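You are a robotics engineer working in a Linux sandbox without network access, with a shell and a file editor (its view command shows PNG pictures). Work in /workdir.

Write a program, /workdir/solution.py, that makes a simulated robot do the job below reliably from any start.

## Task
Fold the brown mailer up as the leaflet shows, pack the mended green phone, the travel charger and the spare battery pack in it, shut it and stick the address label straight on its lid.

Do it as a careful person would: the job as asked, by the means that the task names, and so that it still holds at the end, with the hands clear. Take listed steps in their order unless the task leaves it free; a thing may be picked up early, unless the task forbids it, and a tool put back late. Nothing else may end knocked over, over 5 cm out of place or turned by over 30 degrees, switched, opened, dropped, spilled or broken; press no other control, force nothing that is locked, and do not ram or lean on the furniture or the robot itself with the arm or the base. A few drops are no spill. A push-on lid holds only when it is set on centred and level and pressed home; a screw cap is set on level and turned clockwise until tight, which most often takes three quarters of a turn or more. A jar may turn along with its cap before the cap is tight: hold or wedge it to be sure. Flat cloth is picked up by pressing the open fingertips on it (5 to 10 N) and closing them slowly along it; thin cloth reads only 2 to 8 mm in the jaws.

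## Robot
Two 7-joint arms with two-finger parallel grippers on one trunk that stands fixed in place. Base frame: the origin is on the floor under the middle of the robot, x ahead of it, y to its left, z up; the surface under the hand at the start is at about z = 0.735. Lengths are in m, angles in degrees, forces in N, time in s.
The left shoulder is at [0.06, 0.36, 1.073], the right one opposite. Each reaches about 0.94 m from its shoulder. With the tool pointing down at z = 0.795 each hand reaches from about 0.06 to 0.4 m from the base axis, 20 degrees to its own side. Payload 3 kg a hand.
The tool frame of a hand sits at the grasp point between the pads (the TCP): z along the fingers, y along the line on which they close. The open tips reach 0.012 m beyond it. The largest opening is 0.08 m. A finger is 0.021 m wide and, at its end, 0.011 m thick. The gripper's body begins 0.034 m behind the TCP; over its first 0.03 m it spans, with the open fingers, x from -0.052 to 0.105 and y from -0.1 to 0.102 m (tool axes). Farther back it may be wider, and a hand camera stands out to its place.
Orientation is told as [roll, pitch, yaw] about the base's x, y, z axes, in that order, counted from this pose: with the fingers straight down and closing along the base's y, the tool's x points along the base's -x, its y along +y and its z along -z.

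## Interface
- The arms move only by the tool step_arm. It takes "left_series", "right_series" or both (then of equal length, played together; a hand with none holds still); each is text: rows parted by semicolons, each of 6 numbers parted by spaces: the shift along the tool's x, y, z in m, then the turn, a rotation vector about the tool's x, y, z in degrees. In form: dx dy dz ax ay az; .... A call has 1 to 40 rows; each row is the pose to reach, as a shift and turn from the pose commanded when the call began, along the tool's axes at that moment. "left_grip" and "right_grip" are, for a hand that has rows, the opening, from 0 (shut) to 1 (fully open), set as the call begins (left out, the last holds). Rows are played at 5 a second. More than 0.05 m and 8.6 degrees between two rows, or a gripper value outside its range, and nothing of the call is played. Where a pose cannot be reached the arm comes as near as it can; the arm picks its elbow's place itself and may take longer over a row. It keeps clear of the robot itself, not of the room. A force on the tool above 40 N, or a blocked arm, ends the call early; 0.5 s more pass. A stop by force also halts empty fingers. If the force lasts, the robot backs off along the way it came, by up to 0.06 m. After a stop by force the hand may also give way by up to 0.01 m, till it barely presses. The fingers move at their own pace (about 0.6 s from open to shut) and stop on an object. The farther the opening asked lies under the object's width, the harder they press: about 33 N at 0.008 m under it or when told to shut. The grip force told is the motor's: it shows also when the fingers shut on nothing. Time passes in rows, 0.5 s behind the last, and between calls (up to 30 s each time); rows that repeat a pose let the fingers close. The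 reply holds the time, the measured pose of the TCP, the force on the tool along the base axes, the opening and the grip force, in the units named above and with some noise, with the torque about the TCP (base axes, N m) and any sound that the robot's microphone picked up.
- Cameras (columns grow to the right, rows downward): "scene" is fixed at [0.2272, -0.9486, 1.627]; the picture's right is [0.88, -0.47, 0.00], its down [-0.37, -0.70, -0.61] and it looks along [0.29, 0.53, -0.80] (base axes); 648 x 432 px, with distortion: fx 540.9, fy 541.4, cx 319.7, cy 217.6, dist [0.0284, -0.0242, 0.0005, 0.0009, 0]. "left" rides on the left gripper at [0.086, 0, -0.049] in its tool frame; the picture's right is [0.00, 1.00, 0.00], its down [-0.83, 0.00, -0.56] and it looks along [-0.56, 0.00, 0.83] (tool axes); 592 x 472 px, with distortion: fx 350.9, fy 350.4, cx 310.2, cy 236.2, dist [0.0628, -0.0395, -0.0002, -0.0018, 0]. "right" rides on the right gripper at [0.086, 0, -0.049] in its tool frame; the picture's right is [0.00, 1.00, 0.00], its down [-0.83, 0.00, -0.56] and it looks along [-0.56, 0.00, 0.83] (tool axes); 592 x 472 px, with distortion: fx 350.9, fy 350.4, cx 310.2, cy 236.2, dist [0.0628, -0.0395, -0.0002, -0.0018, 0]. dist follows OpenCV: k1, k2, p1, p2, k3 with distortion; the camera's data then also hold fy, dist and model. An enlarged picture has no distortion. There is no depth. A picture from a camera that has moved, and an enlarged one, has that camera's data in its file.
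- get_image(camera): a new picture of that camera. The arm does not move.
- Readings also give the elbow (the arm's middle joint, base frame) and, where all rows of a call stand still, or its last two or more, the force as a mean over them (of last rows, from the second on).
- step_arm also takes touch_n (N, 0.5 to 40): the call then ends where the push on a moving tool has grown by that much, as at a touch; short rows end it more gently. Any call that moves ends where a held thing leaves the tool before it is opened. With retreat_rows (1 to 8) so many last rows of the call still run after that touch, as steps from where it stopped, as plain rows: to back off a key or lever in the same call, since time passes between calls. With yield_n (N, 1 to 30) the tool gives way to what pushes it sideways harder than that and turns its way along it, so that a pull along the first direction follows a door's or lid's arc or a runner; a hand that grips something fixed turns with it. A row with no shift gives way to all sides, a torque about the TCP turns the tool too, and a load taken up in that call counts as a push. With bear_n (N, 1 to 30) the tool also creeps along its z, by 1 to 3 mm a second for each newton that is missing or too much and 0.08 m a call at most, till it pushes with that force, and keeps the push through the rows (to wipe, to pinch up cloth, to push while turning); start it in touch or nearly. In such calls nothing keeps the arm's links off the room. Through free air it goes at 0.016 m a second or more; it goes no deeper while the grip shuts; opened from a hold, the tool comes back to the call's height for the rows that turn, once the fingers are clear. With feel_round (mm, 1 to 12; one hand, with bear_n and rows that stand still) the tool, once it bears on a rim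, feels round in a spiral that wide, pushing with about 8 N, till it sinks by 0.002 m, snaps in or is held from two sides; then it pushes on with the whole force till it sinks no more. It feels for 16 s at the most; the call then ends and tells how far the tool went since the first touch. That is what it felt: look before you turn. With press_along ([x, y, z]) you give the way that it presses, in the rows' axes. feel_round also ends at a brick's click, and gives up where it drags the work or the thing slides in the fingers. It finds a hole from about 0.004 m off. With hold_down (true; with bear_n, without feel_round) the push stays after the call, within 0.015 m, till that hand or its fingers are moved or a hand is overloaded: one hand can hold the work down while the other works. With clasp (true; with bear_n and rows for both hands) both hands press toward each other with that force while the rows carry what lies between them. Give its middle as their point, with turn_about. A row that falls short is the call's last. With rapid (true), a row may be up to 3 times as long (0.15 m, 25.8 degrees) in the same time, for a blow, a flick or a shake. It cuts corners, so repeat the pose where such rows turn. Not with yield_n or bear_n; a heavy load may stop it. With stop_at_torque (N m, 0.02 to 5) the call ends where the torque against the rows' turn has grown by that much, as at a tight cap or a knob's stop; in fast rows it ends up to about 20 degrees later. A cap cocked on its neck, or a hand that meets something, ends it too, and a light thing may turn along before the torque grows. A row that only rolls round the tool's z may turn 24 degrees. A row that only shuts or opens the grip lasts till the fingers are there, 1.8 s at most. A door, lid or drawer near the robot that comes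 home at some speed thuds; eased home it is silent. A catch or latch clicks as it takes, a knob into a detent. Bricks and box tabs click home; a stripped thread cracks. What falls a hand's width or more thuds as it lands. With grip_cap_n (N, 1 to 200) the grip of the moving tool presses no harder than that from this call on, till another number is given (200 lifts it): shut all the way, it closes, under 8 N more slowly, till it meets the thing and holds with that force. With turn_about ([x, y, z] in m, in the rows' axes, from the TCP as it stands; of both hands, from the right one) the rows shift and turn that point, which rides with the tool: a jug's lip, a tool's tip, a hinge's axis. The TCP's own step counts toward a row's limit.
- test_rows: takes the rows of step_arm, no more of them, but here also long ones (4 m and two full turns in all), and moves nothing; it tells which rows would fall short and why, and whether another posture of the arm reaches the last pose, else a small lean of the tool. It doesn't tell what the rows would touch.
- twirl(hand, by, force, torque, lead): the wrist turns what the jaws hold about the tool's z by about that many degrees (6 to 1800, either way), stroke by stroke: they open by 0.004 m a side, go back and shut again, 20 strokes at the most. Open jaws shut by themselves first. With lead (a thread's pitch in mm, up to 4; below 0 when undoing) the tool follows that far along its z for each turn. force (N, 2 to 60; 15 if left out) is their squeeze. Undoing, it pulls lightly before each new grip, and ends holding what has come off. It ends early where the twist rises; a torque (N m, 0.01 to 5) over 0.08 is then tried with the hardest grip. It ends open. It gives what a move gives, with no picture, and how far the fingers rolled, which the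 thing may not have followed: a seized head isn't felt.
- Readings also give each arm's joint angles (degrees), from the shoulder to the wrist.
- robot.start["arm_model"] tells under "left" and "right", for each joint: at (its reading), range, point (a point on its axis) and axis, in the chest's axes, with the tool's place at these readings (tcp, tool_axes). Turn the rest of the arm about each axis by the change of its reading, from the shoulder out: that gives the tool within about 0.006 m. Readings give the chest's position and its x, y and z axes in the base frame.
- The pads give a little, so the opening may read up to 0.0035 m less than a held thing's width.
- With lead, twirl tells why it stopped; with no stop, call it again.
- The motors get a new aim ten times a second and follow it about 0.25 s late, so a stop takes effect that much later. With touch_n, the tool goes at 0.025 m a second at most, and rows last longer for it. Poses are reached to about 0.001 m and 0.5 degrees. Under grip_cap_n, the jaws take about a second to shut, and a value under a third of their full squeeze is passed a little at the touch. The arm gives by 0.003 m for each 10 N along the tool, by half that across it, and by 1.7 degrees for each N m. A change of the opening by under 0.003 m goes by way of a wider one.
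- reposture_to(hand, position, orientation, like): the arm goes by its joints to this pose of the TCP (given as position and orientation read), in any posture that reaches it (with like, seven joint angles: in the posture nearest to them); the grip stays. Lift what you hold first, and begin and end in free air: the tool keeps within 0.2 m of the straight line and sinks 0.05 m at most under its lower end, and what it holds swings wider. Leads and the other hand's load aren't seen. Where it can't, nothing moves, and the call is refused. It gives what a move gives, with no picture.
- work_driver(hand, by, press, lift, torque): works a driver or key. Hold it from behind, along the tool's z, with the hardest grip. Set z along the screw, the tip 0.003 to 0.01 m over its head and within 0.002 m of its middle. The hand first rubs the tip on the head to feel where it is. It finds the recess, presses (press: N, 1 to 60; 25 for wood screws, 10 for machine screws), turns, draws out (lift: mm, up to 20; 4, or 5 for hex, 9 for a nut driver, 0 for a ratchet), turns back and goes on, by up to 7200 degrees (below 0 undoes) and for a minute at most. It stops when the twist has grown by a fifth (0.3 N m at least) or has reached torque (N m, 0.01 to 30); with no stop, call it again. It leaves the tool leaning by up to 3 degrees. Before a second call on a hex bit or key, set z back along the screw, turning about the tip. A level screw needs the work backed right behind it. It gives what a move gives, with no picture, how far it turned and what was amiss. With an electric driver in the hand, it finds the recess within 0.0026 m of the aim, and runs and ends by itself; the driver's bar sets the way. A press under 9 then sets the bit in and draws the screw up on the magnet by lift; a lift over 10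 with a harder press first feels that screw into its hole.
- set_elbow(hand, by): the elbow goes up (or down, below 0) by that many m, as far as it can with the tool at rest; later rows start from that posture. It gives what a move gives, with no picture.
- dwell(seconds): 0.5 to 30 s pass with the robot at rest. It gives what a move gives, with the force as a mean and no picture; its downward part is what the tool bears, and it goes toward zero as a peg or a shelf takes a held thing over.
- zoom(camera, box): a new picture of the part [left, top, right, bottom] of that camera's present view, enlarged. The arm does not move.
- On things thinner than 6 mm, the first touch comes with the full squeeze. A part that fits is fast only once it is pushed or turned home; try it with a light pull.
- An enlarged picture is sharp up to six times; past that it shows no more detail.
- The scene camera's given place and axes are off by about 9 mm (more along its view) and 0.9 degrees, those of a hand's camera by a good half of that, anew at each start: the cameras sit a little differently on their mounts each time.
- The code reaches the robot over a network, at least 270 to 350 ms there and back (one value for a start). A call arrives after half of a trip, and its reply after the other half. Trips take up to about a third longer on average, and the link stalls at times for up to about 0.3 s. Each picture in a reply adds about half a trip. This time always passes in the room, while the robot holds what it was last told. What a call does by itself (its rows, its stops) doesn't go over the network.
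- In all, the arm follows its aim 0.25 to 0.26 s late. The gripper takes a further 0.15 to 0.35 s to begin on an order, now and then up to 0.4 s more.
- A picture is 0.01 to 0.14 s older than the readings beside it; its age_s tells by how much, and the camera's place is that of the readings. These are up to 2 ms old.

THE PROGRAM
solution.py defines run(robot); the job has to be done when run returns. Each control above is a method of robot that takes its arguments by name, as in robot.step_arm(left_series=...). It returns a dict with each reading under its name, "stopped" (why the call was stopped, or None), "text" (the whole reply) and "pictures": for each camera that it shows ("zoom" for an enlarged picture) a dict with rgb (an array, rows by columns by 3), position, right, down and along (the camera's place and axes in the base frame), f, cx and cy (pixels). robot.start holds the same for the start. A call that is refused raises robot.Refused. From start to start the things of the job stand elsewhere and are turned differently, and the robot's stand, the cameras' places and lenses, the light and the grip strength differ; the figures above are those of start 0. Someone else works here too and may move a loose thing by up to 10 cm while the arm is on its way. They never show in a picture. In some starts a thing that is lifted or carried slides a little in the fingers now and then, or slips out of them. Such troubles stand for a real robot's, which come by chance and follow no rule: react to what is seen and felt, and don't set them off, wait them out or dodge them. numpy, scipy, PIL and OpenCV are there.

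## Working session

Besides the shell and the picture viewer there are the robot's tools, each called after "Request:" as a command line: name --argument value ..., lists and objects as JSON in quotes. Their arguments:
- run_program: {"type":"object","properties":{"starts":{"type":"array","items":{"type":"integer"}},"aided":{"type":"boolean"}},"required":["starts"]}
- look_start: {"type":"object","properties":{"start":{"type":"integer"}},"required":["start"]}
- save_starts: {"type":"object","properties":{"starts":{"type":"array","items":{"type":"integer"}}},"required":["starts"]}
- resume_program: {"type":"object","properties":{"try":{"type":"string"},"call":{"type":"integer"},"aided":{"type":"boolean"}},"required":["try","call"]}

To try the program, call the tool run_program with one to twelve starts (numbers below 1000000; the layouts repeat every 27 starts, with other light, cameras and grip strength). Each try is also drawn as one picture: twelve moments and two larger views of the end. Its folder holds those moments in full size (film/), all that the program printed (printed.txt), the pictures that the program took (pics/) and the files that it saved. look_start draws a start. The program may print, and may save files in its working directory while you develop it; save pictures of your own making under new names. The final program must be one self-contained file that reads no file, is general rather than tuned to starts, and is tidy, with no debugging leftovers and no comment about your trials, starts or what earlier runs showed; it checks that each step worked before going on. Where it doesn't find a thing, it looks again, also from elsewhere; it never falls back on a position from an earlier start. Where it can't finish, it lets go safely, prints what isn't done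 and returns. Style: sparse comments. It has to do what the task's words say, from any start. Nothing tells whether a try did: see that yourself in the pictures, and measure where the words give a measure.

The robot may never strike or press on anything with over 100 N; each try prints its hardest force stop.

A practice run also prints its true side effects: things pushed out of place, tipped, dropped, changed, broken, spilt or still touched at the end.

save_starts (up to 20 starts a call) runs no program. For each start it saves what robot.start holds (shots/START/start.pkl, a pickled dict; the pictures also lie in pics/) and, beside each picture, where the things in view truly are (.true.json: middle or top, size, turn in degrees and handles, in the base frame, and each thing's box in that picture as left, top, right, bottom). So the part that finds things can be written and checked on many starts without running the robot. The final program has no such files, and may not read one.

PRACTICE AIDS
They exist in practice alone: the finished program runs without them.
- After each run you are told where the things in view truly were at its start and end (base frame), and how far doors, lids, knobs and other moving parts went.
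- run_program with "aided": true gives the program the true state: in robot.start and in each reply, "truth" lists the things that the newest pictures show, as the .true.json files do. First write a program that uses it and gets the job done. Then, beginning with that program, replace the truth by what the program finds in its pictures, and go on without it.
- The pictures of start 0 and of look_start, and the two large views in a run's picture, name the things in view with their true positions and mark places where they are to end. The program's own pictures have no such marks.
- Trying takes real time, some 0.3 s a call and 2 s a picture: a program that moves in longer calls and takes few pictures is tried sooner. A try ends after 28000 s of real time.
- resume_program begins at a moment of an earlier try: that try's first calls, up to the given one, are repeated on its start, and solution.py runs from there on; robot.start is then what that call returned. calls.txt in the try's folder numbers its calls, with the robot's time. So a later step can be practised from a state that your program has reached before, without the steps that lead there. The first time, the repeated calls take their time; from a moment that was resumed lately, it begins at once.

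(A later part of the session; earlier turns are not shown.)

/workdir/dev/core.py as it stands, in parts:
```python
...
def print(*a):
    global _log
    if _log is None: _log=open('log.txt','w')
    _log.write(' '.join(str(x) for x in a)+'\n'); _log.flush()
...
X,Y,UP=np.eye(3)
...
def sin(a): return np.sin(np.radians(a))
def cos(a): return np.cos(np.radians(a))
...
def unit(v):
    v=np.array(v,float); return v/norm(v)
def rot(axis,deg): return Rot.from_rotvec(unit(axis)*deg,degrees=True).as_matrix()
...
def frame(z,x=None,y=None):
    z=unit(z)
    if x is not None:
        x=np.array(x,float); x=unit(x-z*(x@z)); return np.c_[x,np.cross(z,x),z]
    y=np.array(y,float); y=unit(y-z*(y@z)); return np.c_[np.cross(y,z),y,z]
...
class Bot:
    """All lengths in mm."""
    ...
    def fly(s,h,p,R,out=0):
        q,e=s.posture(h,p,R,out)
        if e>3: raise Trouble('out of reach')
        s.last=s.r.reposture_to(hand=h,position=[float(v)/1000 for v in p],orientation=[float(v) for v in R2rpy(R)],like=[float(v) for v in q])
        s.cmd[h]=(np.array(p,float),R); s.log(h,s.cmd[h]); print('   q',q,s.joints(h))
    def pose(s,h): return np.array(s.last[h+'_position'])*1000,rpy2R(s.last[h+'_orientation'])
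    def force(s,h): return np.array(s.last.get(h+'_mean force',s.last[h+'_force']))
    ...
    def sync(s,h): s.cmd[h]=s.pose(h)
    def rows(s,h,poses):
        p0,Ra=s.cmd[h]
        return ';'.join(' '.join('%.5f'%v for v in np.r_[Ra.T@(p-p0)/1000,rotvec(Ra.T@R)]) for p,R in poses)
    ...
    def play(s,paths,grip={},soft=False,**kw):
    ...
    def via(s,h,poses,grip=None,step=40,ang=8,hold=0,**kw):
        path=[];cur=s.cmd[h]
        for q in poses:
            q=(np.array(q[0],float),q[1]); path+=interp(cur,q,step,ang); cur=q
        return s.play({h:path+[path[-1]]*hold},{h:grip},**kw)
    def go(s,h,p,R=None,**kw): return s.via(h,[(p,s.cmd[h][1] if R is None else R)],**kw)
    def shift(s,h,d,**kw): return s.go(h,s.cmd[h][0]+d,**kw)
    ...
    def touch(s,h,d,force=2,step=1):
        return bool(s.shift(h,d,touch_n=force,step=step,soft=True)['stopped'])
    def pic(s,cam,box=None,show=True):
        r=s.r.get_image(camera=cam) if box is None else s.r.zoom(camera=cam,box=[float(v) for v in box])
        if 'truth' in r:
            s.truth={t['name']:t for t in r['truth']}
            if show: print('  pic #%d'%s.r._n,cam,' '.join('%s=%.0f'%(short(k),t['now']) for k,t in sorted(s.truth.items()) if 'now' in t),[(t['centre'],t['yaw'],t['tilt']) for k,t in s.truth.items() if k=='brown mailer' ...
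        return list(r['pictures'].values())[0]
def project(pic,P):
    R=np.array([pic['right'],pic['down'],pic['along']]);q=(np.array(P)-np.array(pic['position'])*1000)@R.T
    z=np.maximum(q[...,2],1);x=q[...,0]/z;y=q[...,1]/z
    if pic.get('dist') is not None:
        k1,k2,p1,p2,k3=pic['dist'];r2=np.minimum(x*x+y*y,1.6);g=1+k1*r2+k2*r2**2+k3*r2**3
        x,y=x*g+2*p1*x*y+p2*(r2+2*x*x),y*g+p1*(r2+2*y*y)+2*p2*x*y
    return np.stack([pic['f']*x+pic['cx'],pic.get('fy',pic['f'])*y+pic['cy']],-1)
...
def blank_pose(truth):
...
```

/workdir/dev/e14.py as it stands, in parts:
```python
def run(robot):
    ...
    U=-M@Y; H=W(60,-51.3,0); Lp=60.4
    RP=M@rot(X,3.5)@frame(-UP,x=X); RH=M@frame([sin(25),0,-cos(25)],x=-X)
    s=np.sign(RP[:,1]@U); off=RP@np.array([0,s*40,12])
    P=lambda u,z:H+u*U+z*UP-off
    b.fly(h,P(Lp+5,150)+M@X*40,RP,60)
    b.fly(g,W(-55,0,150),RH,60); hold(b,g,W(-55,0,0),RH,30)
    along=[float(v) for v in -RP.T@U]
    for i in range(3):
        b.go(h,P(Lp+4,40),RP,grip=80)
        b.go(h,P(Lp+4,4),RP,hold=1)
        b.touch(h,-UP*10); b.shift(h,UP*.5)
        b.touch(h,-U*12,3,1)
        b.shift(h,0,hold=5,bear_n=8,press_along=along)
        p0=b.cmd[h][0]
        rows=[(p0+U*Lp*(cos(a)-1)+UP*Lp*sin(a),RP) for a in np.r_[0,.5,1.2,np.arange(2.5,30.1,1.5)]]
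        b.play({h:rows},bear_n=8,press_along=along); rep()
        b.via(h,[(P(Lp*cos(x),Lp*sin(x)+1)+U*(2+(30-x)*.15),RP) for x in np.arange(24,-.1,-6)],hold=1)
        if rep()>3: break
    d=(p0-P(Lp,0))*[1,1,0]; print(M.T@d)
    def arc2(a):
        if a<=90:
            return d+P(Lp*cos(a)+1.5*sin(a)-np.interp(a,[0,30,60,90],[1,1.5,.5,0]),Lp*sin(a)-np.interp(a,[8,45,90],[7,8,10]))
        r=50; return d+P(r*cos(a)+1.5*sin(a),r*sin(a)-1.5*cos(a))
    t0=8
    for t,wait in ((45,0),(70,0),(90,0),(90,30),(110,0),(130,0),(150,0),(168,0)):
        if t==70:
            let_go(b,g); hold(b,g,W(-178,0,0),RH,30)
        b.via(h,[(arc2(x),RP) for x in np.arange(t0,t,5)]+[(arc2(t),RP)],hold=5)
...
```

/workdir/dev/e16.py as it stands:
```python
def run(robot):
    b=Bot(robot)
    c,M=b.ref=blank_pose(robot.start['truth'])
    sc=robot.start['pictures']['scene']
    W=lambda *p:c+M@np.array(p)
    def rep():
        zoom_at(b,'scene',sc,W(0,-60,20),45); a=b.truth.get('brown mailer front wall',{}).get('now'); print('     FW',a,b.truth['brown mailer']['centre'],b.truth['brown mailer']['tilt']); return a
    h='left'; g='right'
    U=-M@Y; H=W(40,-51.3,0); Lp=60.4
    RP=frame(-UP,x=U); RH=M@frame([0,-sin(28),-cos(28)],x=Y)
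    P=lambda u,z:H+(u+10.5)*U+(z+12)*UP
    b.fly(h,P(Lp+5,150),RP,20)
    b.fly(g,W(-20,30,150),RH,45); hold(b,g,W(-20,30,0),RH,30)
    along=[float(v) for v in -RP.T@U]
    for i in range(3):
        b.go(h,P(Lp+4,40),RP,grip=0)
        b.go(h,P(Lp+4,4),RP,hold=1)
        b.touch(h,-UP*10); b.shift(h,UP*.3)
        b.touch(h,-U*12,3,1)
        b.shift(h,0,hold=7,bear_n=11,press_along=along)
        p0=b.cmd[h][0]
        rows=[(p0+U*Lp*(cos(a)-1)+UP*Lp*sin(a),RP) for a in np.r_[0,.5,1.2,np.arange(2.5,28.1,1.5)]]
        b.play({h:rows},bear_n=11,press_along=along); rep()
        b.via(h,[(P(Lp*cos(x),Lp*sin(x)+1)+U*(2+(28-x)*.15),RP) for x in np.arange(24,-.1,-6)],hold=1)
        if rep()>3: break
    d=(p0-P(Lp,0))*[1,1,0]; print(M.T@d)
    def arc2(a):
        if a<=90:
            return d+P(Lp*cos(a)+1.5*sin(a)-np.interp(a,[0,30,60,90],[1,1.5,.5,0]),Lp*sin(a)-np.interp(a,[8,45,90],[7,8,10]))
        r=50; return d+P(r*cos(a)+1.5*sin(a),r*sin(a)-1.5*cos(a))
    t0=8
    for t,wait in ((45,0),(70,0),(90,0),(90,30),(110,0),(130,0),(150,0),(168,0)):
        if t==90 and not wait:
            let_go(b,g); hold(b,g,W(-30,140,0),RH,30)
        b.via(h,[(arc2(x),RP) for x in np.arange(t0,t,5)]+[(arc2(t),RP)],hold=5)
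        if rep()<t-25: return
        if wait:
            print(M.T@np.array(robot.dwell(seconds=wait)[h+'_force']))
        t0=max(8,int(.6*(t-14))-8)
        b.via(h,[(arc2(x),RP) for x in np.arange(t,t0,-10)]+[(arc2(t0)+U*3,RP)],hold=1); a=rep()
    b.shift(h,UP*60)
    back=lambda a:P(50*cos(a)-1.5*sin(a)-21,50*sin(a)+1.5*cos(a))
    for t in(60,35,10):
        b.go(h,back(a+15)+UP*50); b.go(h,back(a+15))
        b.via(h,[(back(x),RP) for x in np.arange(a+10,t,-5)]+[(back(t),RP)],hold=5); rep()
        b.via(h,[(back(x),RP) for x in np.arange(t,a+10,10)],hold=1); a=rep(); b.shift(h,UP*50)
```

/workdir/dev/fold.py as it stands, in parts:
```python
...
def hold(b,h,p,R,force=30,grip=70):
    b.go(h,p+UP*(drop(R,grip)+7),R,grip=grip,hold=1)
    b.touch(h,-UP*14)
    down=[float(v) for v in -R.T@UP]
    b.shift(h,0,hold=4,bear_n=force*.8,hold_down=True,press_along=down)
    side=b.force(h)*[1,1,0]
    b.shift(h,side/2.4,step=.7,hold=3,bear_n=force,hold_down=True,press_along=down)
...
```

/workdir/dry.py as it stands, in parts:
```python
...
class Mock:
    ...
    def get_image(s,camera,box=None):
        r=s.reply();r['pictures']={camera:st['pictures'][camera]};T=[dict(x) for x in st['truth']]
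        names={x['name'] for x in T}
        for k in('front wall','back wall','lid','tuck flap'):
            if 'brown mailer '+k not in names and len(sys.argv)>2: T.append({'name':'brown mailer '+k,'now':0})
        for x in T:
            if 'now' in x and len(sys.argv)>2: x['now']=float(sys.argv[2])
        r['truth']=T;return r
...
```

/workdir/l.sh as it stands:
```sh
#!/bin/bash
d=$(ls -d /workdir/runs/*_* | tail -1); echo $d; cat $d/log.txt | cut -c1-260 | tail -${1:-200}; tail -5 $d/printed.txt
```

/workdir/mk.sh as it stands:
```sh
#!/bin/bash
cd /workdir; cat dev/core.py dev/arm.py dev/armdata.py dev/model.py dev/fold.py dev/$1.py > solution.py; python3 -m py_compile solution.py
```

```bash
cd /workdir && ./l.sh | grep -v "pic #" | cut -c1-130
```

```text
/workdir/runs/045_start7
#2 t=4 l [  40.3 -126.7  161.7] err [ 0.3  0.5 -0.3] 0.3 F [-0.1  0.8  0.8] w 80.0 g 185 
   q [ 28.1  54.2  25.1  64.8 -22.2  65.5 -85.5] [ 28.2  54.4  25.   64.4 -22.   65.9 -85.7]
#3 t=7 r [-19.8  30.7 149.8] err [ 0.2  0.7 -0.2] 0.2 F [ 0.9 -0.3 -0.6] w 79.9 g 79 
   q [-87.1  46.9  74.2 145.9 -78.5  19.6   9.1] [-86.2  44.2  73.3 146.2 -75.7  17.1   7.6]
#4 t=9 r [-18.   32.6  24.2] err [2.  2.6 2.4] 0.2 F [0.  0.  0.4] w 70.2 g 127 
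#5 t=11 r [-20.4  30.2  17.2] err [-0.4  0.2  9.4] 0.2 F [ 0.2 -0.6 -1.2] w 70.2 g 132 touch
#6 t=13 r [-20.9  30.   16.3] err [-0.9  0.  -0.9] 0.2 F [-1.   1.8 20.5] w 69.6 g 133 
#7 t=15 r [-20.9  30.1  16.3] err [-0.5 -0.6  0. ] 0.3 F [-0.2  1.1 29.5] w 69.6 g 133 
#8 t=17 l [  41.1 -123.8   52.3] err [1.1 2.4 0.3] 0.2 F [ 0.2  0.7 -0.3] w 0.0 g 79 
#9 t=18 l [  41.2 -124.4   16. ] err [1.2 1.8 0. ] 0.2 F [-0.5 -0.1 -0.4] w 0.0 g 78 
#10 t=21 l [  41.3 -125.8   10.6] err [1.3 0.4 4.6] 0.1 F [ 0.3 -0.7  0.4] w 0.0 g 78 touch
#11 t=22 l [  41.2 -125.8   10.9] err [1.2 0.4 0. ] 0.1 F [0.3 0.  0.7] w 0.0 g 78 
#12 t=24 l [  41.  -122.8   11.4] err [ 1.  -8.6  0.5] 0.1 F [ 0.1 -0.1 -0.7] w 0.0 g 76 touch
#13 t=27 l [  40.6 -122.5   11.7] err [0.6 0.4 0.8] 0.5 F [-0.2 -9.4  0.3] w 0.0 g 74 
#14 t=32 l [ 40.8 -40.3  39.3] err [ 0.8 75.1  0. ] 0.2 F [ 1.2  0.1 -0.7] w 0.0 g 17 
     FW 0.7 [0.547, -0.282, 0.738] 0
#16 t=35 l [  40.1 -127.1   14. ] err [0.1 1.3 1. ] 0.2 F [0.2 0.8 0.1] w 0.0 g 79 
     FW 0.7 [0.547, -0.282, 0.738] 0
#18 t=37 l [  40.9 -125.5   50. ] err [ 0.9  0.7 -2. ] 0.2 F [ 0.5 -0.7  0. ] w 0.0 g 79 
#19 t=39 l [  40.2 -126.2   16.3] err [ 0.2 -0.   0.3] 0.1 F [ 0.7 -1.4  0.1] w 0.0 g 77 
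#20 t=42 l [  40.4 -127.2   10.9] err [ 0.4 -1.   4.9] 0.1 F [-0.8 -0.4  0.1] w 0.0 g 79 touch
#21 t=43 l [  39.9 -127.    10.3] err [-0.1 -0.8 -0.9] 0.1 F [0.2 0.2 1.2] w 0.0 g 79 
#22 t=45 l [  40.  -122.6   11.4] err [ 0.  -8.4  0.2] 0.1 F [0.1 0.1 1. ] w 0.0 g 75 touch
#23 t=48 l [  40.4 -122.3   11.5] err [0.4 0.3 0.3] 0.5 F [-1.1 -9.9  0.1] w 0.0 g 73 
#24 t=53 l [ 39.9 -53.   39.4] err [-0.1 62.2 -0.2] 0.1 F [-0.7 -0.2 -0.3] w 0.0 g 26 
     FW 0.7 [0.547, -0.282, 0.738] 0
#26 t=56 l [  40.7 -128.8   12.1] err [ 0.7 -0.4 -0.9] 0.2 F [-0.6 -0.2  0.7] w 0.0 g 80 
     FW 0.7 [0.547, -0.282, 0.738] 0
#28 t=57 l [  39.  -127.2   50.5] err [-1.  -1.  -1.5] 0.1 F [ 0.6  0.  -0.2] w 0.0 g 80 
#29 t=59 l [  39.4 -125.1   12.7] err [-0.6  1.1 -3.3] 0.2 F [0.  0.  0.3] w 0.0 g 77 
#30 t=61 l [  41.3 -125.1   10.5] err [1.3 1.1 4.5] 0.1 F [ 0.4 -0.4 -0.3] w 0.0 g 78 touch
#31 t=62 l [  39.8 -124.8   11. ] err [-0.2  1.4  0.2] 0.2 F [-0.3  0.8 -0.5] w 0.0 g 77 
#32 t=65 l [  40.7 -122.4   10.7] err [ 0.7 -8.2 -0.1] 0.1 F [-1.  -1.6 -0.2] w 0.0 g 76 touch
#33 t=67 l [  40.  -122.2   10.9] err [-0.   0.2  0.1] 0.5 F [-0.6 -9.6 -0.1] w 0.0 g 75 
#34 t=72 l [ 39.6 -50.7  39.6] err [-0.4 64.4  0.4] 0.1 F [ 0.4 -0.2  0.3] w 0.0 g 24 
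     FW 0.7 [0.547, -0.282, 0.738] 0
#36 t=75 l [  40.5 -129.6   12.8] err [ 0.5 -1.2 -0.2] 0.1 F [ 0.3  0.  -0.3] w 0.0 g 80 
     FW 0.7 [0.547, -0.282, 0.738] 0
[-0.  0.  0.]
#38 t=79 l [  39.5 -105.3   46.1] err [-0.5 -0.7 -0.6] 0.1 F [ 0.1  0.2 -0.2] w 0.0 g 61 
     FW 0.7 [0.547, -0.282, 0.738] 0
```

```bash
cd /workdir && python3 - <<'E'
s=open('dev/e16.py').read()
s=s.replace("H=W(40,","H=W(62,")
s=s.replace("RP=frame(-UP,x=U); RH=M@frame([0,-sin(28),-cos(28)],x=Y)","RP=M@rot(X,4.5)@frame(-UP,x=X); D=unit([-.7,.7,0]); RH=M@frame(-D*sin(30)-UP*cos(30),x=D)")
s=s.replace("    P=lambda u,z:H+(u+10.5)*U+(z+12)*UP\n","    s=np.sign(RP[:,1]@U); off=RP@np.array([0,s*25,12])\n    P=lambda u,z:H+u*U+z*UP-off\n")
s=s.replace("W(-20,30,","W(-50,15,").replace("W(-30,140,0)","W(-45,150,0)").replace("RP,grip=0)","RP,grip=50)").replace("-1.5*sin(a)-21,50*sin(a)+1.5*cos(a))","-1.5*sin(a)+50,50*sin(a)+1.5*cos(a)-3.9)")
s=s.replace("bear_n=11","bear_n=8").replace("""        b.play({h:rows},bear_n=8,press_along=along); rep()
""","""        b.play({h:rows[:6]},bear_n=8,press_along=along)
        if rep()<3: b.shift(h,U*10); continue
        d=(b.cmd[h][0]-rows[5][0])*[1,1,0]
        b.play({h:[(p+d,R) for p,R in rows[5:]]},bear_n=8,press_along=along); rep()
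""").replace("    d=(p0-P(Lp,0))","    else: return\n    d=(p0-P(Lp,0))")
open('dev/e16.py','w').write(s)
E
./mk.sh e16; python3 dry.py 7 150 2>&1 | tail -12
```

```text
dry ok 79 calls 183 s
```

Request:
run_program --starts '[7]' --aided true

```text
start 7: the program ran to its end; ended at 65 s after 36 calls; force stops 0; side effects: pk box is still touched; picture: runs/046_start7/film.png
truly, at the start (base frame, m): brown mailer middle [0.547, -0.282, 0.738], turned 132.0 degrees; mended green phone middle [0.558, -0.632, 0.743], turned 1.0 degrees; brown mailer inside top [0.544, -0.285, 0.74], turned 132.0 degrees; travel charger middle [0.399, -0.657, 0.745], turned 134.0 degrees; spare battery pack middle [0.644, -0.739, 0.743], turned 92.0 degrees; address label middle [0.466, 0.021, 0.81], turned -95.0 degrees; brown mailer right front ear middle [0.533, -0.145, 0.738], turned to -0.0 degrees (shut 90.0, open 0.0); label feeder middle [0.509, 0.017, 0.772], turned -95.0 degrees; brown mailer front wall middle [0.608, -0.228, 0.738], turned to 0.0 degrees (shut 90.0, open 0.0); brown mailer left lid wing middle [0.495, -0.468, 0.738], turned to 0.0 degrees (shut 90.0, open 0.0); brown mailer right outer wall middle [0.465, -0.189, 0.738], turned to -0.0 degrees (shut 90.0, open 0.0); brown mailer tuck flap middle [0.368, -0.441, 0.738], turned to -0.0 degrees (shut 90.0, open 0.0); brown mailer right wall top middle [0.442, -0.164, 0.738], turned to -0.0 degrees (shut 90.0, open 0.0); brown mailer lid middle [0.425, -0.39, 0.738], turned to -0.0 degrees (shut 90.0, open 0.0); brown mailer right inner wall middle [0.421, -0.139, 0.738], turned to -0.0 degrees (shut 90.0, open 0.0); brown mailer left back ear middle [0.561, -0.42, 0.738], turned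 to 0.0 degrees (shut 90.0, open 0.0)
truly, at the end (base frame, m): brown mailer middle [0.547, -0.283, 0.738], turned 132.0 degrees; mended green phone middle [0.558, -0.632, 0.743], turned 1.0 degrees; brown mailer inside top [0.544, -0.285, 0.74], turned 132.0 degrees; travel charger middle [0.399, -0.657, 0.745], turned 134.0 degrees; spare battery pack middle [0.644, -0.739, 0.743], turned 92.0 degrees; address label middle [0.466, 0.021, 0.81], turned -95.0 degrees; brown mailer right front ear middle [0.532, -0.145, 0.739], turned to -0.0 degrees (shut 90.0, open 0.0); brown mailer front wall middle [0.608, -0.228, 0.739], turned to 0.4 degrees (shut 90.0, open 0.0); brown mailer left outer wall middle [0.629, -0.375, 0.739], turned to 0.1 degrees (shut 90.0, open 0.0); brown mailer back wall middle [0.485, -0.337, 0.738], turned to 0.0 degrees (shut 90.0, open 0.0); brown mailer left back ear middle [0.562, -0.42, 0.739], turned to 0.1 degrees (shut 90.0, open 0.0); brown mailer left wall top middle [0.652, -0.4, 0.739], turned to -0.0 degrees (shut 90.0, open 0.0); brown mailer right outer wall middle [0.464, -0.19, 0.739], turned to 0.0 degrees (shut 90.0, open 0.0); brown mailer left front ear middle [0.682, -0.313, 0.739], turned to 0.0 degrees (shut 90.0, open 0.0); brown mailer right wall top middle [0.442, -0.165, 0.739], turned to -0.0 degrees (shut 90.0, open 0.0); brown mailer left inner wall middle [0.674, -0.425, 0.739], turned to -0.0 degrees (shut 90.0, open 0.0)
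truly, parts that move: brown mailer right front ear turns from 90 (shut) to 0 (open) degrees: -0 at the start, -0 to -0 on the way, -0 at the end; brown mailer front wall turns from 90 (shut) to 0 (open) degrees: 0 at the start, 0 to 4.9 on the way, 0.4 at the end; brown mailer left lid wing turns from 90 (shut) to 0 (open) degrees: 0 at the start, 0 to 0 on the way, 0 at the end; brown mailer right outer wall turns from 90 (shut) to 0 (open) degrees: -0 at the start, -0 to -0 on the way, 0 at the end; brown mailer tuck flap turns from 90 (shut) to 0 (open) degrees: -0 at the start, -0 to -0 on the way, -0 at the end; brown mailer right wall top turns from 90 (shut) to 0 (open) degrees: -0 at the start, -0 to -0 on the way, -0 at the end; brown mailer lid turns from 90 (shut) to 0 (open) degrees: -0 at the start, -0 to -0 on the way, -0 at the end; brown mailer right inner wall turns from 90 (shut) to 0 (open) degrees: -0 at the start, -0 to -0 on the way, -0 at the end
```

```bash
cd /workdir && ./l.sh | grep -v "pic #" | cut -c1-130
```

```text
/workdir/runs/046_start7
#2 t=2 l [ 61.3 -92.4 164.3] err [-0.7  0.3  0.4] 0.4 F [-0.3  0.9  0.8] w 80.0 g 169 
   q [ 26.1  49.   27.1  75.  -17.9  60.9   5.3] [ 26.3  49.2  27.1  74.5 -17.9  61.3   5. ]
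#3 t=6 r [-50.   15.1 150.1] err [0.  0.1 0.1] 0.2 F [-0.2 -0.6 -0.2] w 79.9 g 66 
   q [-80.3  47.5  73.6 134.9 -26.5  36.4 -75.8] [-80.1  47.4  73.5 134.7 -26.   36.6 -76.3]
#4 t=7 r [-47.8  17.4  24.8] err [2.2 2.4 2.9] 0.3 F [-0.1 -0.3  0.4] w 70.0 g 88 
#5 t=10 r [-51.1  15.   17.1] err [-1.1  0.   9.2] 0.2 F [ 0.2 -0.6 -1. ] w 70.0 g 88 touch
#6 t=12 r [-51.4  15.   16.4] err [-1.4  0.  -0.7] 0.1 F [ 3.9  3.4 21.6] w 69.7 g 87 
#7 t=14 r [-51.4  15.   16.4] err [-3.  -1.4  0. ] 0.1 F [ 0.9  1.  29.6] w 69.7 g 87 
#8 t=16 l [ 61.9 -89.3  53.8] err [-0.1  2.4 -0.1] 0.1 F [ 0.2 -0.6 -0.9] w 49.8 g 71 
#9 t=17 l [ 62.7 -90.3  17.3] err [ 0.7  1.4 -0.6] 0.1 F [ 0.  -0.1  0.1] w 49.8 g 65 
#10 t=20 l [ 61.9 -91.4  13.6] err [-0.1  0.3  5.7] 0.1 F [ 0.6 -0.5  0.1] w 49.8 g 63 touch
#11 t=21 l [ 61.9 -91.2  13.5] err [-0.1  0.6 -0.4] 0.2 F [ 0.5 -1.  -0.5] w 49.8 g 63 
#12 t=23 l [ 60.8 -88.2  14.1] err [-1.2 -8.5  0.2] 0.1 F [ 0.   0.  -0.5] w 50.3 g 62 touch
#13 t=25 l [ 61.3 -87.2  14.4] err [-0.7  1.1  0.5] 0.3 F [ 0.  -7.   0.2] w 51.2 g 61 
#14 t=27 l [ 61.5 -78.9  19.9] err [-0.5  8.   0.2] 0.1 F [ 0.8 -0.   0.2] w 50.1 g 62 
     FW 0.0 [0.547, -0.282, 0.738] 0
#16 t=29 l [ 61.6 -88.8  20.8] err [-0.4  0.1  1.1] 0.2 F [ 0.3 -0.7 -0.1] w 50.1 g 64 
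#17 t=30 l [ 63.2 -91.9  53.6] err [ 1.2 -0.2 -0.3] 0.1 F [-0.3 -0.1  0.2] w 50.1 g 73 
#18 t=32 l [ 62.4 -92.2  19.1] err [ 0.4 -0.5  1.2] 0.1 F [-0.2 -0.9  0.2] w 50.1 g 65 
#19 t=34 l [ 61.6 -93.1  13.4] err [-0.4 -1.4  5.5] 0.1 F [ 0.5 -0.2 -0.5] w 50.1 g 64 touch
#20 t=35 l [ 61.  -92.   13.4] err [-1.  -0.3 -0.3] 0.1 F [-0.1  0.2  1.1] w 50.1 g 63 
#21 t=37 l [ 61.3 -88.   14.2] err [-0.7 -8.3  0.5] 0.1 F [ 0.3 -1.   0. ] w 50.1 g 62 touch
#22 t=40 l [ 61.6 -87.2  14. ] err [-0.4  0.8  0.3] 0.3 F [-0.3 -6.7  0.2] w 51.1 g 62 
#23 t=42 l [ 61.5 -78.8  20.4] err [-0.5  8.1  0.9] 0.1 F [ 0.1 -0.1  0. ] w 50.3 g 62 
     FW 0.0 [0.547, -0.282, 0.738] 0
#25 t=44 l [ 61.3 -88.9  19.7] err [-0.7 -0.1  0.2] 0.1 F [-0.7  0.5  0.2] w 50.3 g 63 
#26 t=45 l [ 60.  -91.8  54. ] err [-2.  -0.1  0.1] 0.1 F [ 0.2 -0.1  0.1] w 50.3 g 70 
#27 t=46 l [ 61.3 -90.1  15.3] err [-0.7  1.6 -2.6] 0.1 F [ 0.4  0.  -0.2] w 50.3 g 63 
#28 t=48 l [ 61.7 -91.   13.5] err [-0.3  0.7  5.6] 0.1 F [ 0.2  0.5 -0.5] w 50.3 g 63 touch
#29 t=49 l [ 61.6 -91.   13.6] err [-0.4  0.8 -0.2] 0.1 F [ 1.2 -0.3 -0.5] w 50.3 g 63 
#30 t=52 l [ 61.6 -87.8  13.5] err [-0.4 -8.1 -0.3] 0.1 F [ 0.9 -1.1  0.4] w 50.1 g 62 touch
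#31 t=54 l [ 61.9 -86.6  13.8] err [-0.1  1.3 -0. ] 0.4 F [ 0.8 -7.1  0.5] w 51.2 g 62 
#32 t=56 l [ 61.7 -86.5  18.4] err [-0.3 -0.2 -1.2] 0.3 F [ 1.  -7.7 -0.4] w 51.4 g 63 
     FW 4.9 [0.547, -0.283, 0.738] 0
#34 t=61 l [ 61.7 -37.7  41.9] err [-0.3 42.  -0.3] 0.1 F [0.4 0.2 0.4] w 49.7 g 41 
     FW 0.4 [0.547, -0.283, 0.738] 0
#36 t=64 l [ 62.  -93.9  14.5] err [-0.  -0.  -0.4] 0.1 F [ 0.1 -0.1  0.3] w 49.7 g 65 
     FW 0.4 [0.547, -0.283, 0.738] 0
```

```bash
cd /workdir && python3 - <<'E'
s=open('dev/e16.py').read()
a=s.index("        b.go(h,P(Lp+4,40)"); e=s.index("    else: return")
s=s[:a]+"""        b.go(h,P(Lp+4,40),RP,grip=80)
        b.go(h,P(Lp+4,4),RP,hold=1)
        b.touch(h,-UP*10); b.shift(h,UP*.3)
        b.touch(h,-U*12,2,1)
        b.shift(h,U*.7); b.touch(h,-UP*3,2,.5)
        b.shift(h,0,hold=7,bear_n=12,press_along=along)
        p0=b.pose(h)[0]; b.sync(h)
        rows=[(p0+U*(Lp*(cos(a)-1)-1.5)+UP*Lp*sin(a),RP) for a in (9,20,31)]
        b.play({h:rows}); rep()
        b.via(h,[(P(Lp*cos(x),Lp*sin(x)+1)+U*(2+(28-x)*.15),RP) for x in np.arange(24,-.1,-6)],hold=1)
        if rep()>3: break
"""+s[e:]
s=s.replace("rot(X,4.5)","rot(X,2.7)").replace("s*25,12","s*40,12").replace("+50,50*sin(a)+1.5*cos(a)-3.9)","+80,50*sin(a)+1.5*cos(a)-3.8)").replace("W(-50,15,","W(-55,15,").replace("d=(p0-P(Lp,0))*[1,1,0]","d=(p0-P(Lp,0)+U)*[1,1,0]")
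open('dev/e16.py','w').write(s)
E
./mk.sh e16; python3 dry.py 7 150 2>&1 | tail -12
```

```text
dry ok 79 calls 182 s
```

Request:
run_program --starts '[7]' --aided true

```text
start 7: the program ran to its end; ended at 67 s after 42 calls; force stops 0; side effects: pk box is still touched; picture: runs/047_start7/film.png
truly, at the start (base frame, m): brown mailer middle [0.547, -0.282, 0.738], turned 132.0 degrees; mended green phone middle [0.558, -0.632, 0.743], turned 1.0 degrees; brown mailer inside top [0.544, -0.285, 0.74], turned 132.0 degrees; travel charger middle [0.399, -0.657, 0.745], turned 134.0 degrees; spare battery pack middle [0.644, -0.739, 0.743], turned 92.0 degrees; address label middle [0.466, 0.021, 0.81], turned -95.0 degrees; brown mailer right front ear middle [0.533, -0.145, 0.738], turned to -0.0 degrees (shut 90.0, open 0.0); label feeder middle [0.509, 0.017, 0.772], turned -95.0 degrees; brown mailer front wall middle [0.608, -0.228, 0.738], turned to 0.0 degrees (shut 90.0, open 0.0); brown mailer left lid wing middle [0.495, -0.468, 0.738], turned to 0.0 degrees (shut 90.0, open 0.0); brown mailer right outer wall middle [0.465, -0.189, 0.738], turned to -0.0 degrees (shut 90.0, open 0.0); brown mailer tuck flap middle [0.368, -0.441, 0.738], turned to -0.0 degrees (shut 90.0, open 0.0); brown mailer right wall top middle [0.442, -0.164, 0.738], turned to -0.0 degrees (shut 90.0, open 0.0); brown mailer lid middle [0.425, -0.39, 0.738], turned to -0.0 degrees (shut 90.0, open 0.0); brown mailer right inner wall middle [0.421, -0.139, 0.738], turned to -0.0 degrees (shut 90.0, open 0.0); brown mailer left back ear middle [0.561, -0.42, 0.738], turned to 0.0 degrees (shut 90.0, open 0.0)
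truly, at the end (base frame, m): brown mailer middle [0.546, -0.283, 0.738], turned 132.0 degrees; mended green phone middle [0.558, -0.632, 0.743], turned 1.0 degrees; brown mailer inside top [0.543, -0.286, 0.74], turned 132.0 degrees; travel charger middle [0.399, -0.657, 0.745], turned 134.0 degrees; spare battery pack middle [0.644, -0.739, 0.743], turned 92.0 degrees; address label middle [0.466, 0.021, 0.81], turned -95.0 degrees; brown mailer right front ear middle [0.53, -0.146, 0.739], turned to -0.0 degrees (shut 90.0, open 0.0); brown mailer front wall middle [0.606, -0.228, 0.739], turned to 0.0 degrees (shut 90.0, open 0.0); brown mailer left outer wall middle [0.629, -0.375, 0.739], turned to 0.1 degrees (shut 90.0, open 0.0); brown mailer left back ear middle [0.562, -0.421, 0.739], turned to 0.1 degrees (shut 90.0, open 0.0); brown mailer back wall middle [0.485, -0.338, 0.738], turned to 0.0 degrees (shut 90.0, open 0.0); brown mailer right outer wall middle [0.462, -0.191, 0.739], turned to 0.0 degrees (shut 90.0, open 0.0); brown mailer left wall top middle [0.652, -0.4, 0.739], turned to -0.0 degrees (shut 90.0, open 0.0); brown mailer left front ear middle [0.681, -0.312, 0.739], turned to 0.0 degrees (shut 90.0, open 0.0); brown mailer right wall top middle [0.439, -0.166, 0.739], turned to -0.0 degrees (shut 90.0, open 0.0); brown mailer left inner wall middle [0.674, -0.424, 0.739], turned to -0.0 degrees (shut 90.0, open 0.0)
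truly, parts that move: brown mailer right front ear turns from 90 (shut) to 0 (open) degrees: -0 at the start, -0 to -0 on the way, -0 at the end; brown mailer front wall turns from 90 (shut) to 0 (open) degrees: 0 at the start, 0 to 0.3 on the way, 0 at the end; brown mailer left lid wing turns from 90 (shut) to 0 (open) degrees: 0 at the start, 0 to 0 on the way, 0 at the end; brown mailer right outer wall turns from 90 (shut) to 0 (open) degrees: -0 at the start, -0 to -0 on the way, 0 at the end; brown mailer tuck flap turns from 90 (shut) to 0 (open) degrees: -0 at the start, -0 to -0 on the way, -0 at the end; brown mailer right wall top turns from 90 (shut) to 0 (open) degrees: -0 at the start, -0 to -0 on the way, -0 at the end; brown mailer lid turns from 90 (shut) to 0 (open) degrees: -0 at the start, -0 to -0 on the way, -0 at the end; brown mailer right inner wall turns from 90 (shut) to 0 (open) degrees: -0 at the start, -0 to -0 on the way, -0 at the end
```

```bash
cd /workdir && ./l.sh | grep -v "pic #" | tail -n +10| cut -c1-130
```

```text
#8 t=15 l [ 63.2 -73.8  54.8] err [1.2 2.5 0.9] 0.2 F [-0.2 -0.6  0.5] w 80.0 g 71 
#9 t=17 l [ 63.1 -74.9  18.6] err [1.1 1.4 0.7] 0.2 F [-1.2  0.4  0.1] w 80.0 g 66 
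#10 t=19 l [ 62.8 -76.2  12.8] err [0.8 0.1 4.9] 0.2 F [-0.5 -1.2  1.3] w 80.0 g 65 touch
#11 t=20 l [ 62.1 -75.8  13.1] err [0.1 0.5 0. ] 0.2 F [ 0.9 -0.2 -0.5] w 80.0 g 64 
#12 t=22 l [ 63.3 -73.6  13.4] err [ 1.3 -9.3  0.3] 0.2 F [ 0.9 -0.2  0.7] w 80.0 g 65 touch
#13 t=23 l [ 62.5 -74.1  13.8] err [0.5 0.2 0.7] 0.2 F [-0.5 -0.3  0.6] w 80.0 g 65 
#14 t=25 l [ 63.8 -74.8  13.1] err [ 1.8 -0.5  3. ] 0.2 F [0.1 0.2 0.1] w 80.0 g 66 touch
#15 t=27 l [ 63.2 -71.5  12.9] err [ 1.2  2.8 -0.2] 0.8 F [ 1.  -9.6  0.8] w 80.0 g 63 
#16 t=29 l [ 62.5 -54.7  42.7] err [-0.7  6.6 -1.3] 0.6 F [-0.6 -0.7 -0.3] w 80.0 g 55 
     FW 0.2 [0.546, -0.283, 0.738] 0
#18 t=32 l [ 61.9 -71.8  15.6] err [-0.1  6.7  0.7] 0.5 F [1.3 0.4 3.5] w 79.9 g 65 
     FW 0.0 [0.546, -0.283, 0.738] 0
#20 t=33 l [ 59.8 -67.6  53.2] err [-2.2  8.8 -0.7] 0.5 F [ 0.   0.5 -0.1] w 80.0 g 64 
#21 t=35 l [ 59.2 -68.8  18.7] err [-2.8  7.5  0.8] 0.6 F [-0.9 -1.5  0.5] w 80.0 g 61 
#22 t=36 l [ 61.6 -68.6  16. ] err [-0.4  7.7  8.1] 0.6 F [1.  0.3 0.4] w 80.0 g 64 touch
#23 t=38 l [ 61.5 -68.5  16.1] err [-0.5  7.8 -0.2] 0.6 F [-0.5 -0.1 -0.1] w 80.0 g 63 
#24 t=39 l [ 61.2 -66.9  15.9] err [-0.8 -2.6 -0.4] 0.5 F [-0.5  0.8  2. ] w 79.9 g 62 touch
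#25 t=40 l [ 61.  -67.1  15.8] err [-1.   0.6 -0.5] 0.5 F [0.7 1.2 1.6] w 80.1 g 62 
#26 t=42 l [ 61.6 -67.2  15.9] err [-0.4  0.4  2.6] 0.6 F [-0.4 -0.4 -0.2] w 80.0 g 63 touch
#27 t=44 l [ 61.8 -40.2  16.1] err [-0.2 27.5  0.2] 0.5 F [ 0.1 -1.2  1.5] w 80.0 g 44 
#28 t=46 l [ 61.8 -30.6  45.4] err [ 0.1 -0.6 -1.8] 0.4 F [-0.3 -0.2  0. ] w 80.0 g 40 
     FW 0.0 [0.546, -0.283, 0.738] 0
#30 t=49 l [ 62.  -79.8  14.3] err [-0.  -1.2 -0.6] 0.3 F [-0.9  0.   0.1] w 80.0 g 65 
     FW 0.0 [0.546, -0.283, 0.738] 0
#32 t=51 l [ 61.4 -76.1  52.7] err [-0.6  0.2 -1.2] 0.3 F [-0.3  0.1  0.1] w 80.0 g 71 
#33 t=53 l [ 64.9 -76.2  15.8] err [ 2.9  0.1 -2.1] 0.3 F [ 0.2  0.1 -0.5] w 80.0 g 68 
#34 t=55 l [ 63.2 -76.6  13.1] err [ 1.2 -0.3  5.2] 0.2 F [-0.3  1.2  0.7] w 80.0 g 66 touch
#35 t=56 l [ 62.7 -77.7  13.2] err [ 0.7 -1.4 -0.2] 0.3 F [ 0.1 -0.5 -0.2] w 80.0 g 66 
#36 t=57 l [ 62.4 -76.   13.4] err [  0.4 -11.7   0. ] 0.2 F [0.6 1.2 1.7] w 79.9 g 65 touch
#37 t=58 l [ 62.4 -76.7  13. ] err [ 0.4  0.  -0.4] 0.2 F [0.  1.8 1.2] w 79.9 g 66 
#38 t=60 l [ 62.4 -76.8  13.1] err [ 0.4 -0.1  2.7] 0.2 F [ 0.4 -0.2 -0.2] w 80.0 g 65 touch
#39 t=63 l [ 61.7 -70.6  13.5] err [-0.3  6.2  0.4] 0.4 F [-0.2 -9.2  0.3] w 80.0 g 64 
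#40 t=64 l [ 61.9 -53.5  44.1] err [ 0.3  6.9 -0.5] 0.5 F [-0.3 -0.2 -0.4] w 80.0 g 53 
     FW 0.0 [0.546, -0.283, 0.738] 0
#42 t=67 l [ 63.  -71.6  13.4] err [ 1.   6.9 -1.5] 0.6 F [-0.2  0.8 -0.9] w 80.0 g 66 
     FW 0.0 [0.546, -0.283, 0.738] 0
```

```bash
cd /workdir && cat > dev/e17.py <<'E'
def run(robot):
    b=Bot(robot)
    c,M=b.ref=blank_pose(robot.start['truth'])
    sc=robot.start['pictures']['scene']
    W=lambda *p:c+M@np.array(p)
    def rep(tag):
        p=M.T@(b.pose(h)[0]+off-c); F=M.T@b.force(h)
        u,v=project(sc,W(0,-60,20)); b.pic('scene',[u-45,v-30,u+45,v+30],show=False)
        a=b.truth.get('brown mailer front wall',{}).get('now'); print('>>',tag,'tip',p,'F',F,'FW',a,'edge z %.1f'%(60.4*sin(a))); return a
    h='left'; g='right'
    U=-M@Y; H=W(40,-51.3,0); Lp=60.4
    D=unit([-.5,.8,0]); RH=M@frame(-D*sin(30)-UP*cos(30),x=D)
    b.fly(h,W(62,-110,150),M@frame(-UP,x=X),20)
    b.fly(g,W(-50,15,150),RH,45); hold(b,g,W(-50,15,0),RH,30)
    for name,RP,w,o in(('pad',M@rot(X,2.7)@frame(-UP,x=X),80,(0,40,12)),('back',M@frame(-UP,x=X),0,(0,-11,12)),('xface',frame(-UP,x=U),0,(-10.5,0,12))):
        off=RP@np.array(o)
        P=lambda u,z:H+u*U+z*UP-off
        b.go(h,P(Lp+4,40),RP,grip=w)
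        b.go(h,P(Lp+3,4),RP,hold=1)
        b.touch(h,-UP*10); b.shift(h,UP*.1)
        b.touch(h,-U*12,3,1); b.shift(h,0,hold=2); rep(name)
        for i in range(6):
            if b.force(h)@U>7: break
            b.shift(h,-U*1.5,hold=2); rep('in')
        for d in(.7,.7,.7,1,1,1,2,2,3,3):
            b.shift(h,UP*d-U*d*.1,hold=2); rep('up')
            if b.force(h)@U<2: break
        b.shift(h,U*12,step=4)
E
./mk.sh e17; python3 dry.py 7 150 2>&1 | tail -12; grep '>>' tmp/log.txt | awk '!s[$2]++'
```

```text
!! call 11 ['left'] ik 0 gap 39 [array([ 32.1,  68.9,  24.2,  61.3, -24.6,  54.6,   7.9])]
!! call 12 ['left'] ik 0 gap 38 [array([ 32.7,  68.8,  24.3,  61.4, -24.6,  54.6,   8.5])]
!! call 13 ['left'] ik 0 gap 38 [array([ 32.7,  68.8,  24.3,  61.4, -24.6,  54.6,   8.5])]
!! call 15 ['left'] ik 0 gap 36 [array([ 32.8,  68.8,  24.3,  61.4, -24.6,  54.6,   8.6])]
!! call 17 ['left'] ik 0 gap 35 [array([ 32.9,  68.8,  24.3,  61.4, -24.7,  54.5,   8.7])]
!! call 19 ['left'] ik 0 gap 34 [array([ 33. ,  68.8,  24.3,  61.5, -24.7,  54.5,   8.9])]
!! call 21 ['left'] ik 0 gap 32 [array([ 33.1,  68.8,  24.3,  61.5, -24.7,  54.5,   9. ])]
!! call 23 ['left'] ik 0 gap 31 [array([ 33.2,  68.8,  24.3,  61.5, -24.7,  54.5,   9.1])]
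!! call 25 ['left'] ik 0 gap 30 [array([ 33.3,  68.8,  24.3,  61.5, -24.7,  54.5,   9.2])]
!! call 27 ['left'] ik 0 gap 30 [array([ 33.3,  68.7,  24.3,  61.5, -24.7,  54.5,   9.2])]
!! call 29 ['left'] ik 0 gap 33 [array([ 32.4,  68.7,  24.3,  61.5, -24.6,  54.6,   8.3])]
dry ok 73 calls 86 s
>> pad tip [  40.  -106.7   -1.9] F [0. 0. 0.] FW 150.0 edge z 30.2
>> in tip [  40.  -105.2   -1.9] F [0. 0. 0.] FW 150.0 edge z 30.2
>> up tip [ 40.  -97.6  -1.2] F [0. 0. 0.] FW 150.0 edge z 30.2
>> back tip [  40.  -106.7   -1.9] F [0. 0. 0.] FW 150.0 edge z 30.2
>> xface tip [  40.  -106.7   -1.9] F [0. 0. 0.] FW 150.0 edge z 30.2
```

```bash
cd /workdir && sed -i 's/H=W(40,-51.3,0)/H=W(58,-51.3,0)/' dev/e17.py && ./mk.sh e17
```

```text
(no output)
```

Request:
run_program --starts '[7]' --aided true

```text
start 7: the program ran to its end; ended at 126 s after 102 calls; force stops 0; side effects: pk box is still touched; picture: runs/048_start7/film.png
truly, at the start (base frame, m): brown mailer middle [0.547, -0.282, 0.738], turned 132.0 degrees; mended green phone middle [0.558, -0.632, 0.743], turned 1.0 degrees; brown mailer inside top [0.544, -0.285, 0.74], turned 132.0 degrees; travel charger middle [0.399, -0.657, 0.745], turned 134.0 degrees; spare battery pack middle [0.644, -0.739, 0.743], turned 92.0 degrees; address label middle [0.466, 0.021, 0.81], turned -95.0 degrees; brown mailer right front ear middle [0.533, -0.145, 0.738], turned to -0.0 degrees (shut 90.0, open 0.0); label feeder middle [0.509, 0.017, 0.772], turned -95.0 degrees; brown mailer front wall middle [0.608, -0.228, 0.738], turned to 0.0 degrees (shut 90.0, open 0.0); brown mailer left lid wing middle [0.495, -0.468, 0.738], turned to 0.0 degrees (shut 90.0, open 0.0); brown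 mailer right outer wall middle [0.465, -0.189, 0.738], turned to -0.0 degrees (shut 90.0, open 0.0); brown mailer tuck flap middle [0.368, -0.441, 0.738], turned to -0.0 degrees (shut 90.0, open 0.0); brown mailer right wall top middle [0.442, -0.164, 0.738], turned to -0.0 degrees (shut 90.0, open 0.0); brown mailer lid middle [0.425, -0.39, 0.738], turned to -0.0 degrees (shut 90.0, open 0.0); brown mailer right inner wall middle [0.421, -0.139, 0.738], turned to -0.0 degrees (shut 90.0, open 0.0); brown mailer left back ear middle [0.561, -0.42, 0.738], turned to 0.0 degrees (shut 90.0, open 0.0)
truly, at the end (base frame, m): brown mailer middle [0.546, -0.283, 0.738], turned 132.0 degrees; mended green phone middle [0.558, -0.632, 0.743], turned 1.0 degrees; brown mailer inside top [0.543, -0.286, 0.74], turned 132.0 degrees; travel charger middle [0.399, -0.657, 0.745], turned 134.0 degrees; spare battery pack middle [0.644, -0.739, 0.743], turned 92.0 degrees; address label middle [0.466, 0.021, 0.81], turned -95.0 degrees; brown mailer front wall middle [0.606, -0.228, 0.739], turned to 1.2 degrees (shut 90.0, open 0.0); brown mailer right front ear middle [0.529, -0.146, 0.739], turned to -0.0 degrees (shut 90.0, open 0.0); brown mailer left outer wall middle [0.629, -0.375, 0.739], turned to 0.1 degrees (shut 90.0, open 0.0); brown mailer back wall middle [0.485, -0.339, 0.738], turned to 0.0 degrees (shut 90.0, open 0.0); brown mailer left back ear middle [0.562, -0.421, 0.739], turned to 0.1 degrees (shut 90.0, open 0.0); brown mailer left wall top middle [0.652, -0.4, 0.739], turned to -0.0 degrees (shut 90.0, open 0.0); brown mailer left front ear middle [0.681, -0.312, 0.739], turned to 0.0 degrees (shut 90.0, open 0.0); brown mailer left inner wall middle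 [0.674, -0.424, 0.739], turned to -0.0 degrees (shut 90.0, open 0.0); brown mailer right outer wall middle [0.462, -0.192, 0.739], turned to 0.0 degrees (shut 90.0, open 0.0); brown mailer lid middle [0.426, -0.393, 0.739], turned to -0.0 degrees (shut 90.0, open 0.0)
truly, parts that move: brown mailer right front ear turns from 90 (shut) to 0 (open) degrees: -0 at the start, -0 to -0 on the way, -0 at the end; brown mailer front wall turns from 90 (shut) to 0 (open) degrees: 0 at the start, 0 to 12.1 on the way, 1.2 at the end; brown mailer left lid wing turns from 90 (shut) to 0 (open) degrees: 0 at the start, 0 to 0 on the way, 0 at the end; brown mailer right outer wall turns from 90 (shut) to 0 (open) degrees: -0 at the start, -0 to -0 on the way, 0 at the end; brown mailer tuck flap turns from 90 (shut) to 0 (open) degrees: -0 at the start, -0 to -0 on the way, -0 at the end; brown mailer right wall top turns from 90 (shut) to 0 (open) degrees: -0 at the start, -0 to -0 on the way, -0 at the end; brown mailer lid turns from 90 (shut) to 0 (open) degrees: -0 at the start, -0 to -0 on the way, -0 at the end; brown mailer right inner wall turns from 90 (shut) to 0 (open) degrees: -0 at the start, -0 to -0 on the way, -0 at the end
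```

```bash
cd /workdir && ./l.sh 999 | grep '>>' | cut -c1-130
```

```text
>> pad tip [  58.1 -112.8   -0.7] F [ 0.   0.2 -0.1] FW 0.0 edge z 0.0
>> in tip [  58.4 -112.5   -1. ] F [-0.3 -1.6  0.3] FW 0.0 edge z 0.0
>> in tip [  58.4 -112.3   -0.7] F [-1.2 -4.6 -0.3] FW 0.3 edge z 0.3
>> in tip [  58.5 -112.2   -1. ] F [-0.7 -5.9  0.2] FW 0.2 edge z 0.2
>> in tip [  58.3 -111.9   -0.9] F [ 1.7 -8.9  0.1] FW 0.3 edge z 0.3
>> up tip [  58.4 -111.8   -0.9] F [ 1.6 -8.8 -0. ] FW 0.3 edge z 0.3
>> up tip [  58.4 -111.5   -0.2] F [ 1.8 -8.  -0.5] FW 0.9 edge z 0.9
>> up tip [  58.7 -111.4    0.3] F [ 1.1 -8.  -0.9] FW 1.5 edge z 1.6
>> up tip [  58.7 -111.3    0.3] F [ 2.  -7.5 -0.5] FW 1.5 edge z 1.6
>> up tip [  58.7 -111.2    1.8] F [ 1.3 -9.  -0.6] FW 3.0 edge z 3.2
>> up tip [  59.1 -111.     2.6] F [ 1.3 -9.2 -0.7] FW 3.6 edge z 3.8
>> up tip [  58.8 -110.8    4.5] F [ 0.7 -9.2 -1.2] FW 5.2 edge z 5.5
>> up tip [  58.9 -110.4    6.9] F [ 0.9 -9.1 -1.2] FW 7.6 edge z 8.0
>> up tip [  58.3 -105.1   11.5] F [0.1 0.1 0.1] FW 0.0 edge z 0.0
>> back tip [  57.7 -110.6   -1.4] F [ 1.3 -0.9  1.6] FW 0.0 edge z 0.0
>> in tip [  57.6 -110.5   -1.4] F [ 2.4 -3.6  2.2] FW 0.0 edge z 0.0
>> in tip [  57.8 -110.2   -0.9] F [-0.8 -4.5  0.1] FW 0.5 edge z 0.5
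>> in tip [  57.9 -109.9   -0.4] F [-0.8 -6.8 -0.5] FW 1.0 edge z 1.1
>> in tip [  58.  -109.7   -0.5] F [-0.5 -8.4  0.3] FW 0.9 edge z 0.9
>> up tip [  57.8 -109.4    0.1] F [-0.6 -8.4 -0.5] FW 1.5 edge z 1.6
>> up tip [  57.9 -109.3    0.1] F [-0.6 -8.6 -0.3] FW 1.5 edge z 1.6
>> up tip [  57.9 -109.3    0.2] F [ 2.2 -8.3 -0.4] FW 1.5 edge z 1.6
>> up tip [  58.1 -109.7    1. ] F [ 2.  -8.1 -0.5] FW 2.4 edge z 2.5
>> up tip [  58.2 -109.3    2.8] F [-0.2 -8.3 -0.7] FW 3.9 edge z 4.1
>> up tip [  58.1 -109.2    3.9] F [-1.8 -8.7 -0.5] FW 5.1 edge z 5.4
>> up tip [  58.3 -108.6    4.9] F [-1.8 -8.1 -1. ] FW 6.0 edge z 6.3
>> up tip [  58.3 -108.4    6.9] F [-2.7 -6.6 -1.7] FW 8.0 edge z 8.4
>> up tip [  58.6 -108.2   10.1] F [ 0.4 -6.8 -0.9] FW 11.0 edge z 11.5
>> up tip [  58.4 -107.7   11.1] F [ 2.6 -6.6 -2.3] FW 12.1 edge z 12.7
>> xface tip [  57.7 -110.4   -0.2] F [ 0.3 -1.2  0. ] FW 0.1 edge z 0.1
>> in tip [  57.3 -110.3   -0.2] F [ 0.1 -2.7  0.3] FW 0.1 edge z 0.1
>> in tip [  56.9 -110.1   -0.6] F [ 0.5 -5.7  0.4] FW 0.0 edge z 0.0
>> in tip [  57.  -110.    -0.5] F [-0.2 -8.4  0.7] FW 0.0 edge z 0.0
>> up tip [  57.3 -109.9   -0.1] F [-1.1 -8.3 -0.2] FW 0.5 edge z 0.5
>> up tip [  57.4 -109.8    0.3] F [-1.  -8.7 -0.4] FW 0.9 edge z 0.9
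>> up tip [  57.3 -109.8    0.4] F [ 1.7 -9.  -0.2] FW 0.9 edge z 0.9
>> up tip [  57.6 -109.7    2.5] F [ 0.2 -8.8 -0. ] FW 1.9 edge z 2.0
>> up tip [  57.7 -109.5    3.2] F [ 0.3 -8.9  0.2] FW 1.9 edge z 2.0
>> up tip [  57.4 -104.7    4. ] F [ 0.  -0.8 -0.2] FW 1.2 edge z 1.3
```

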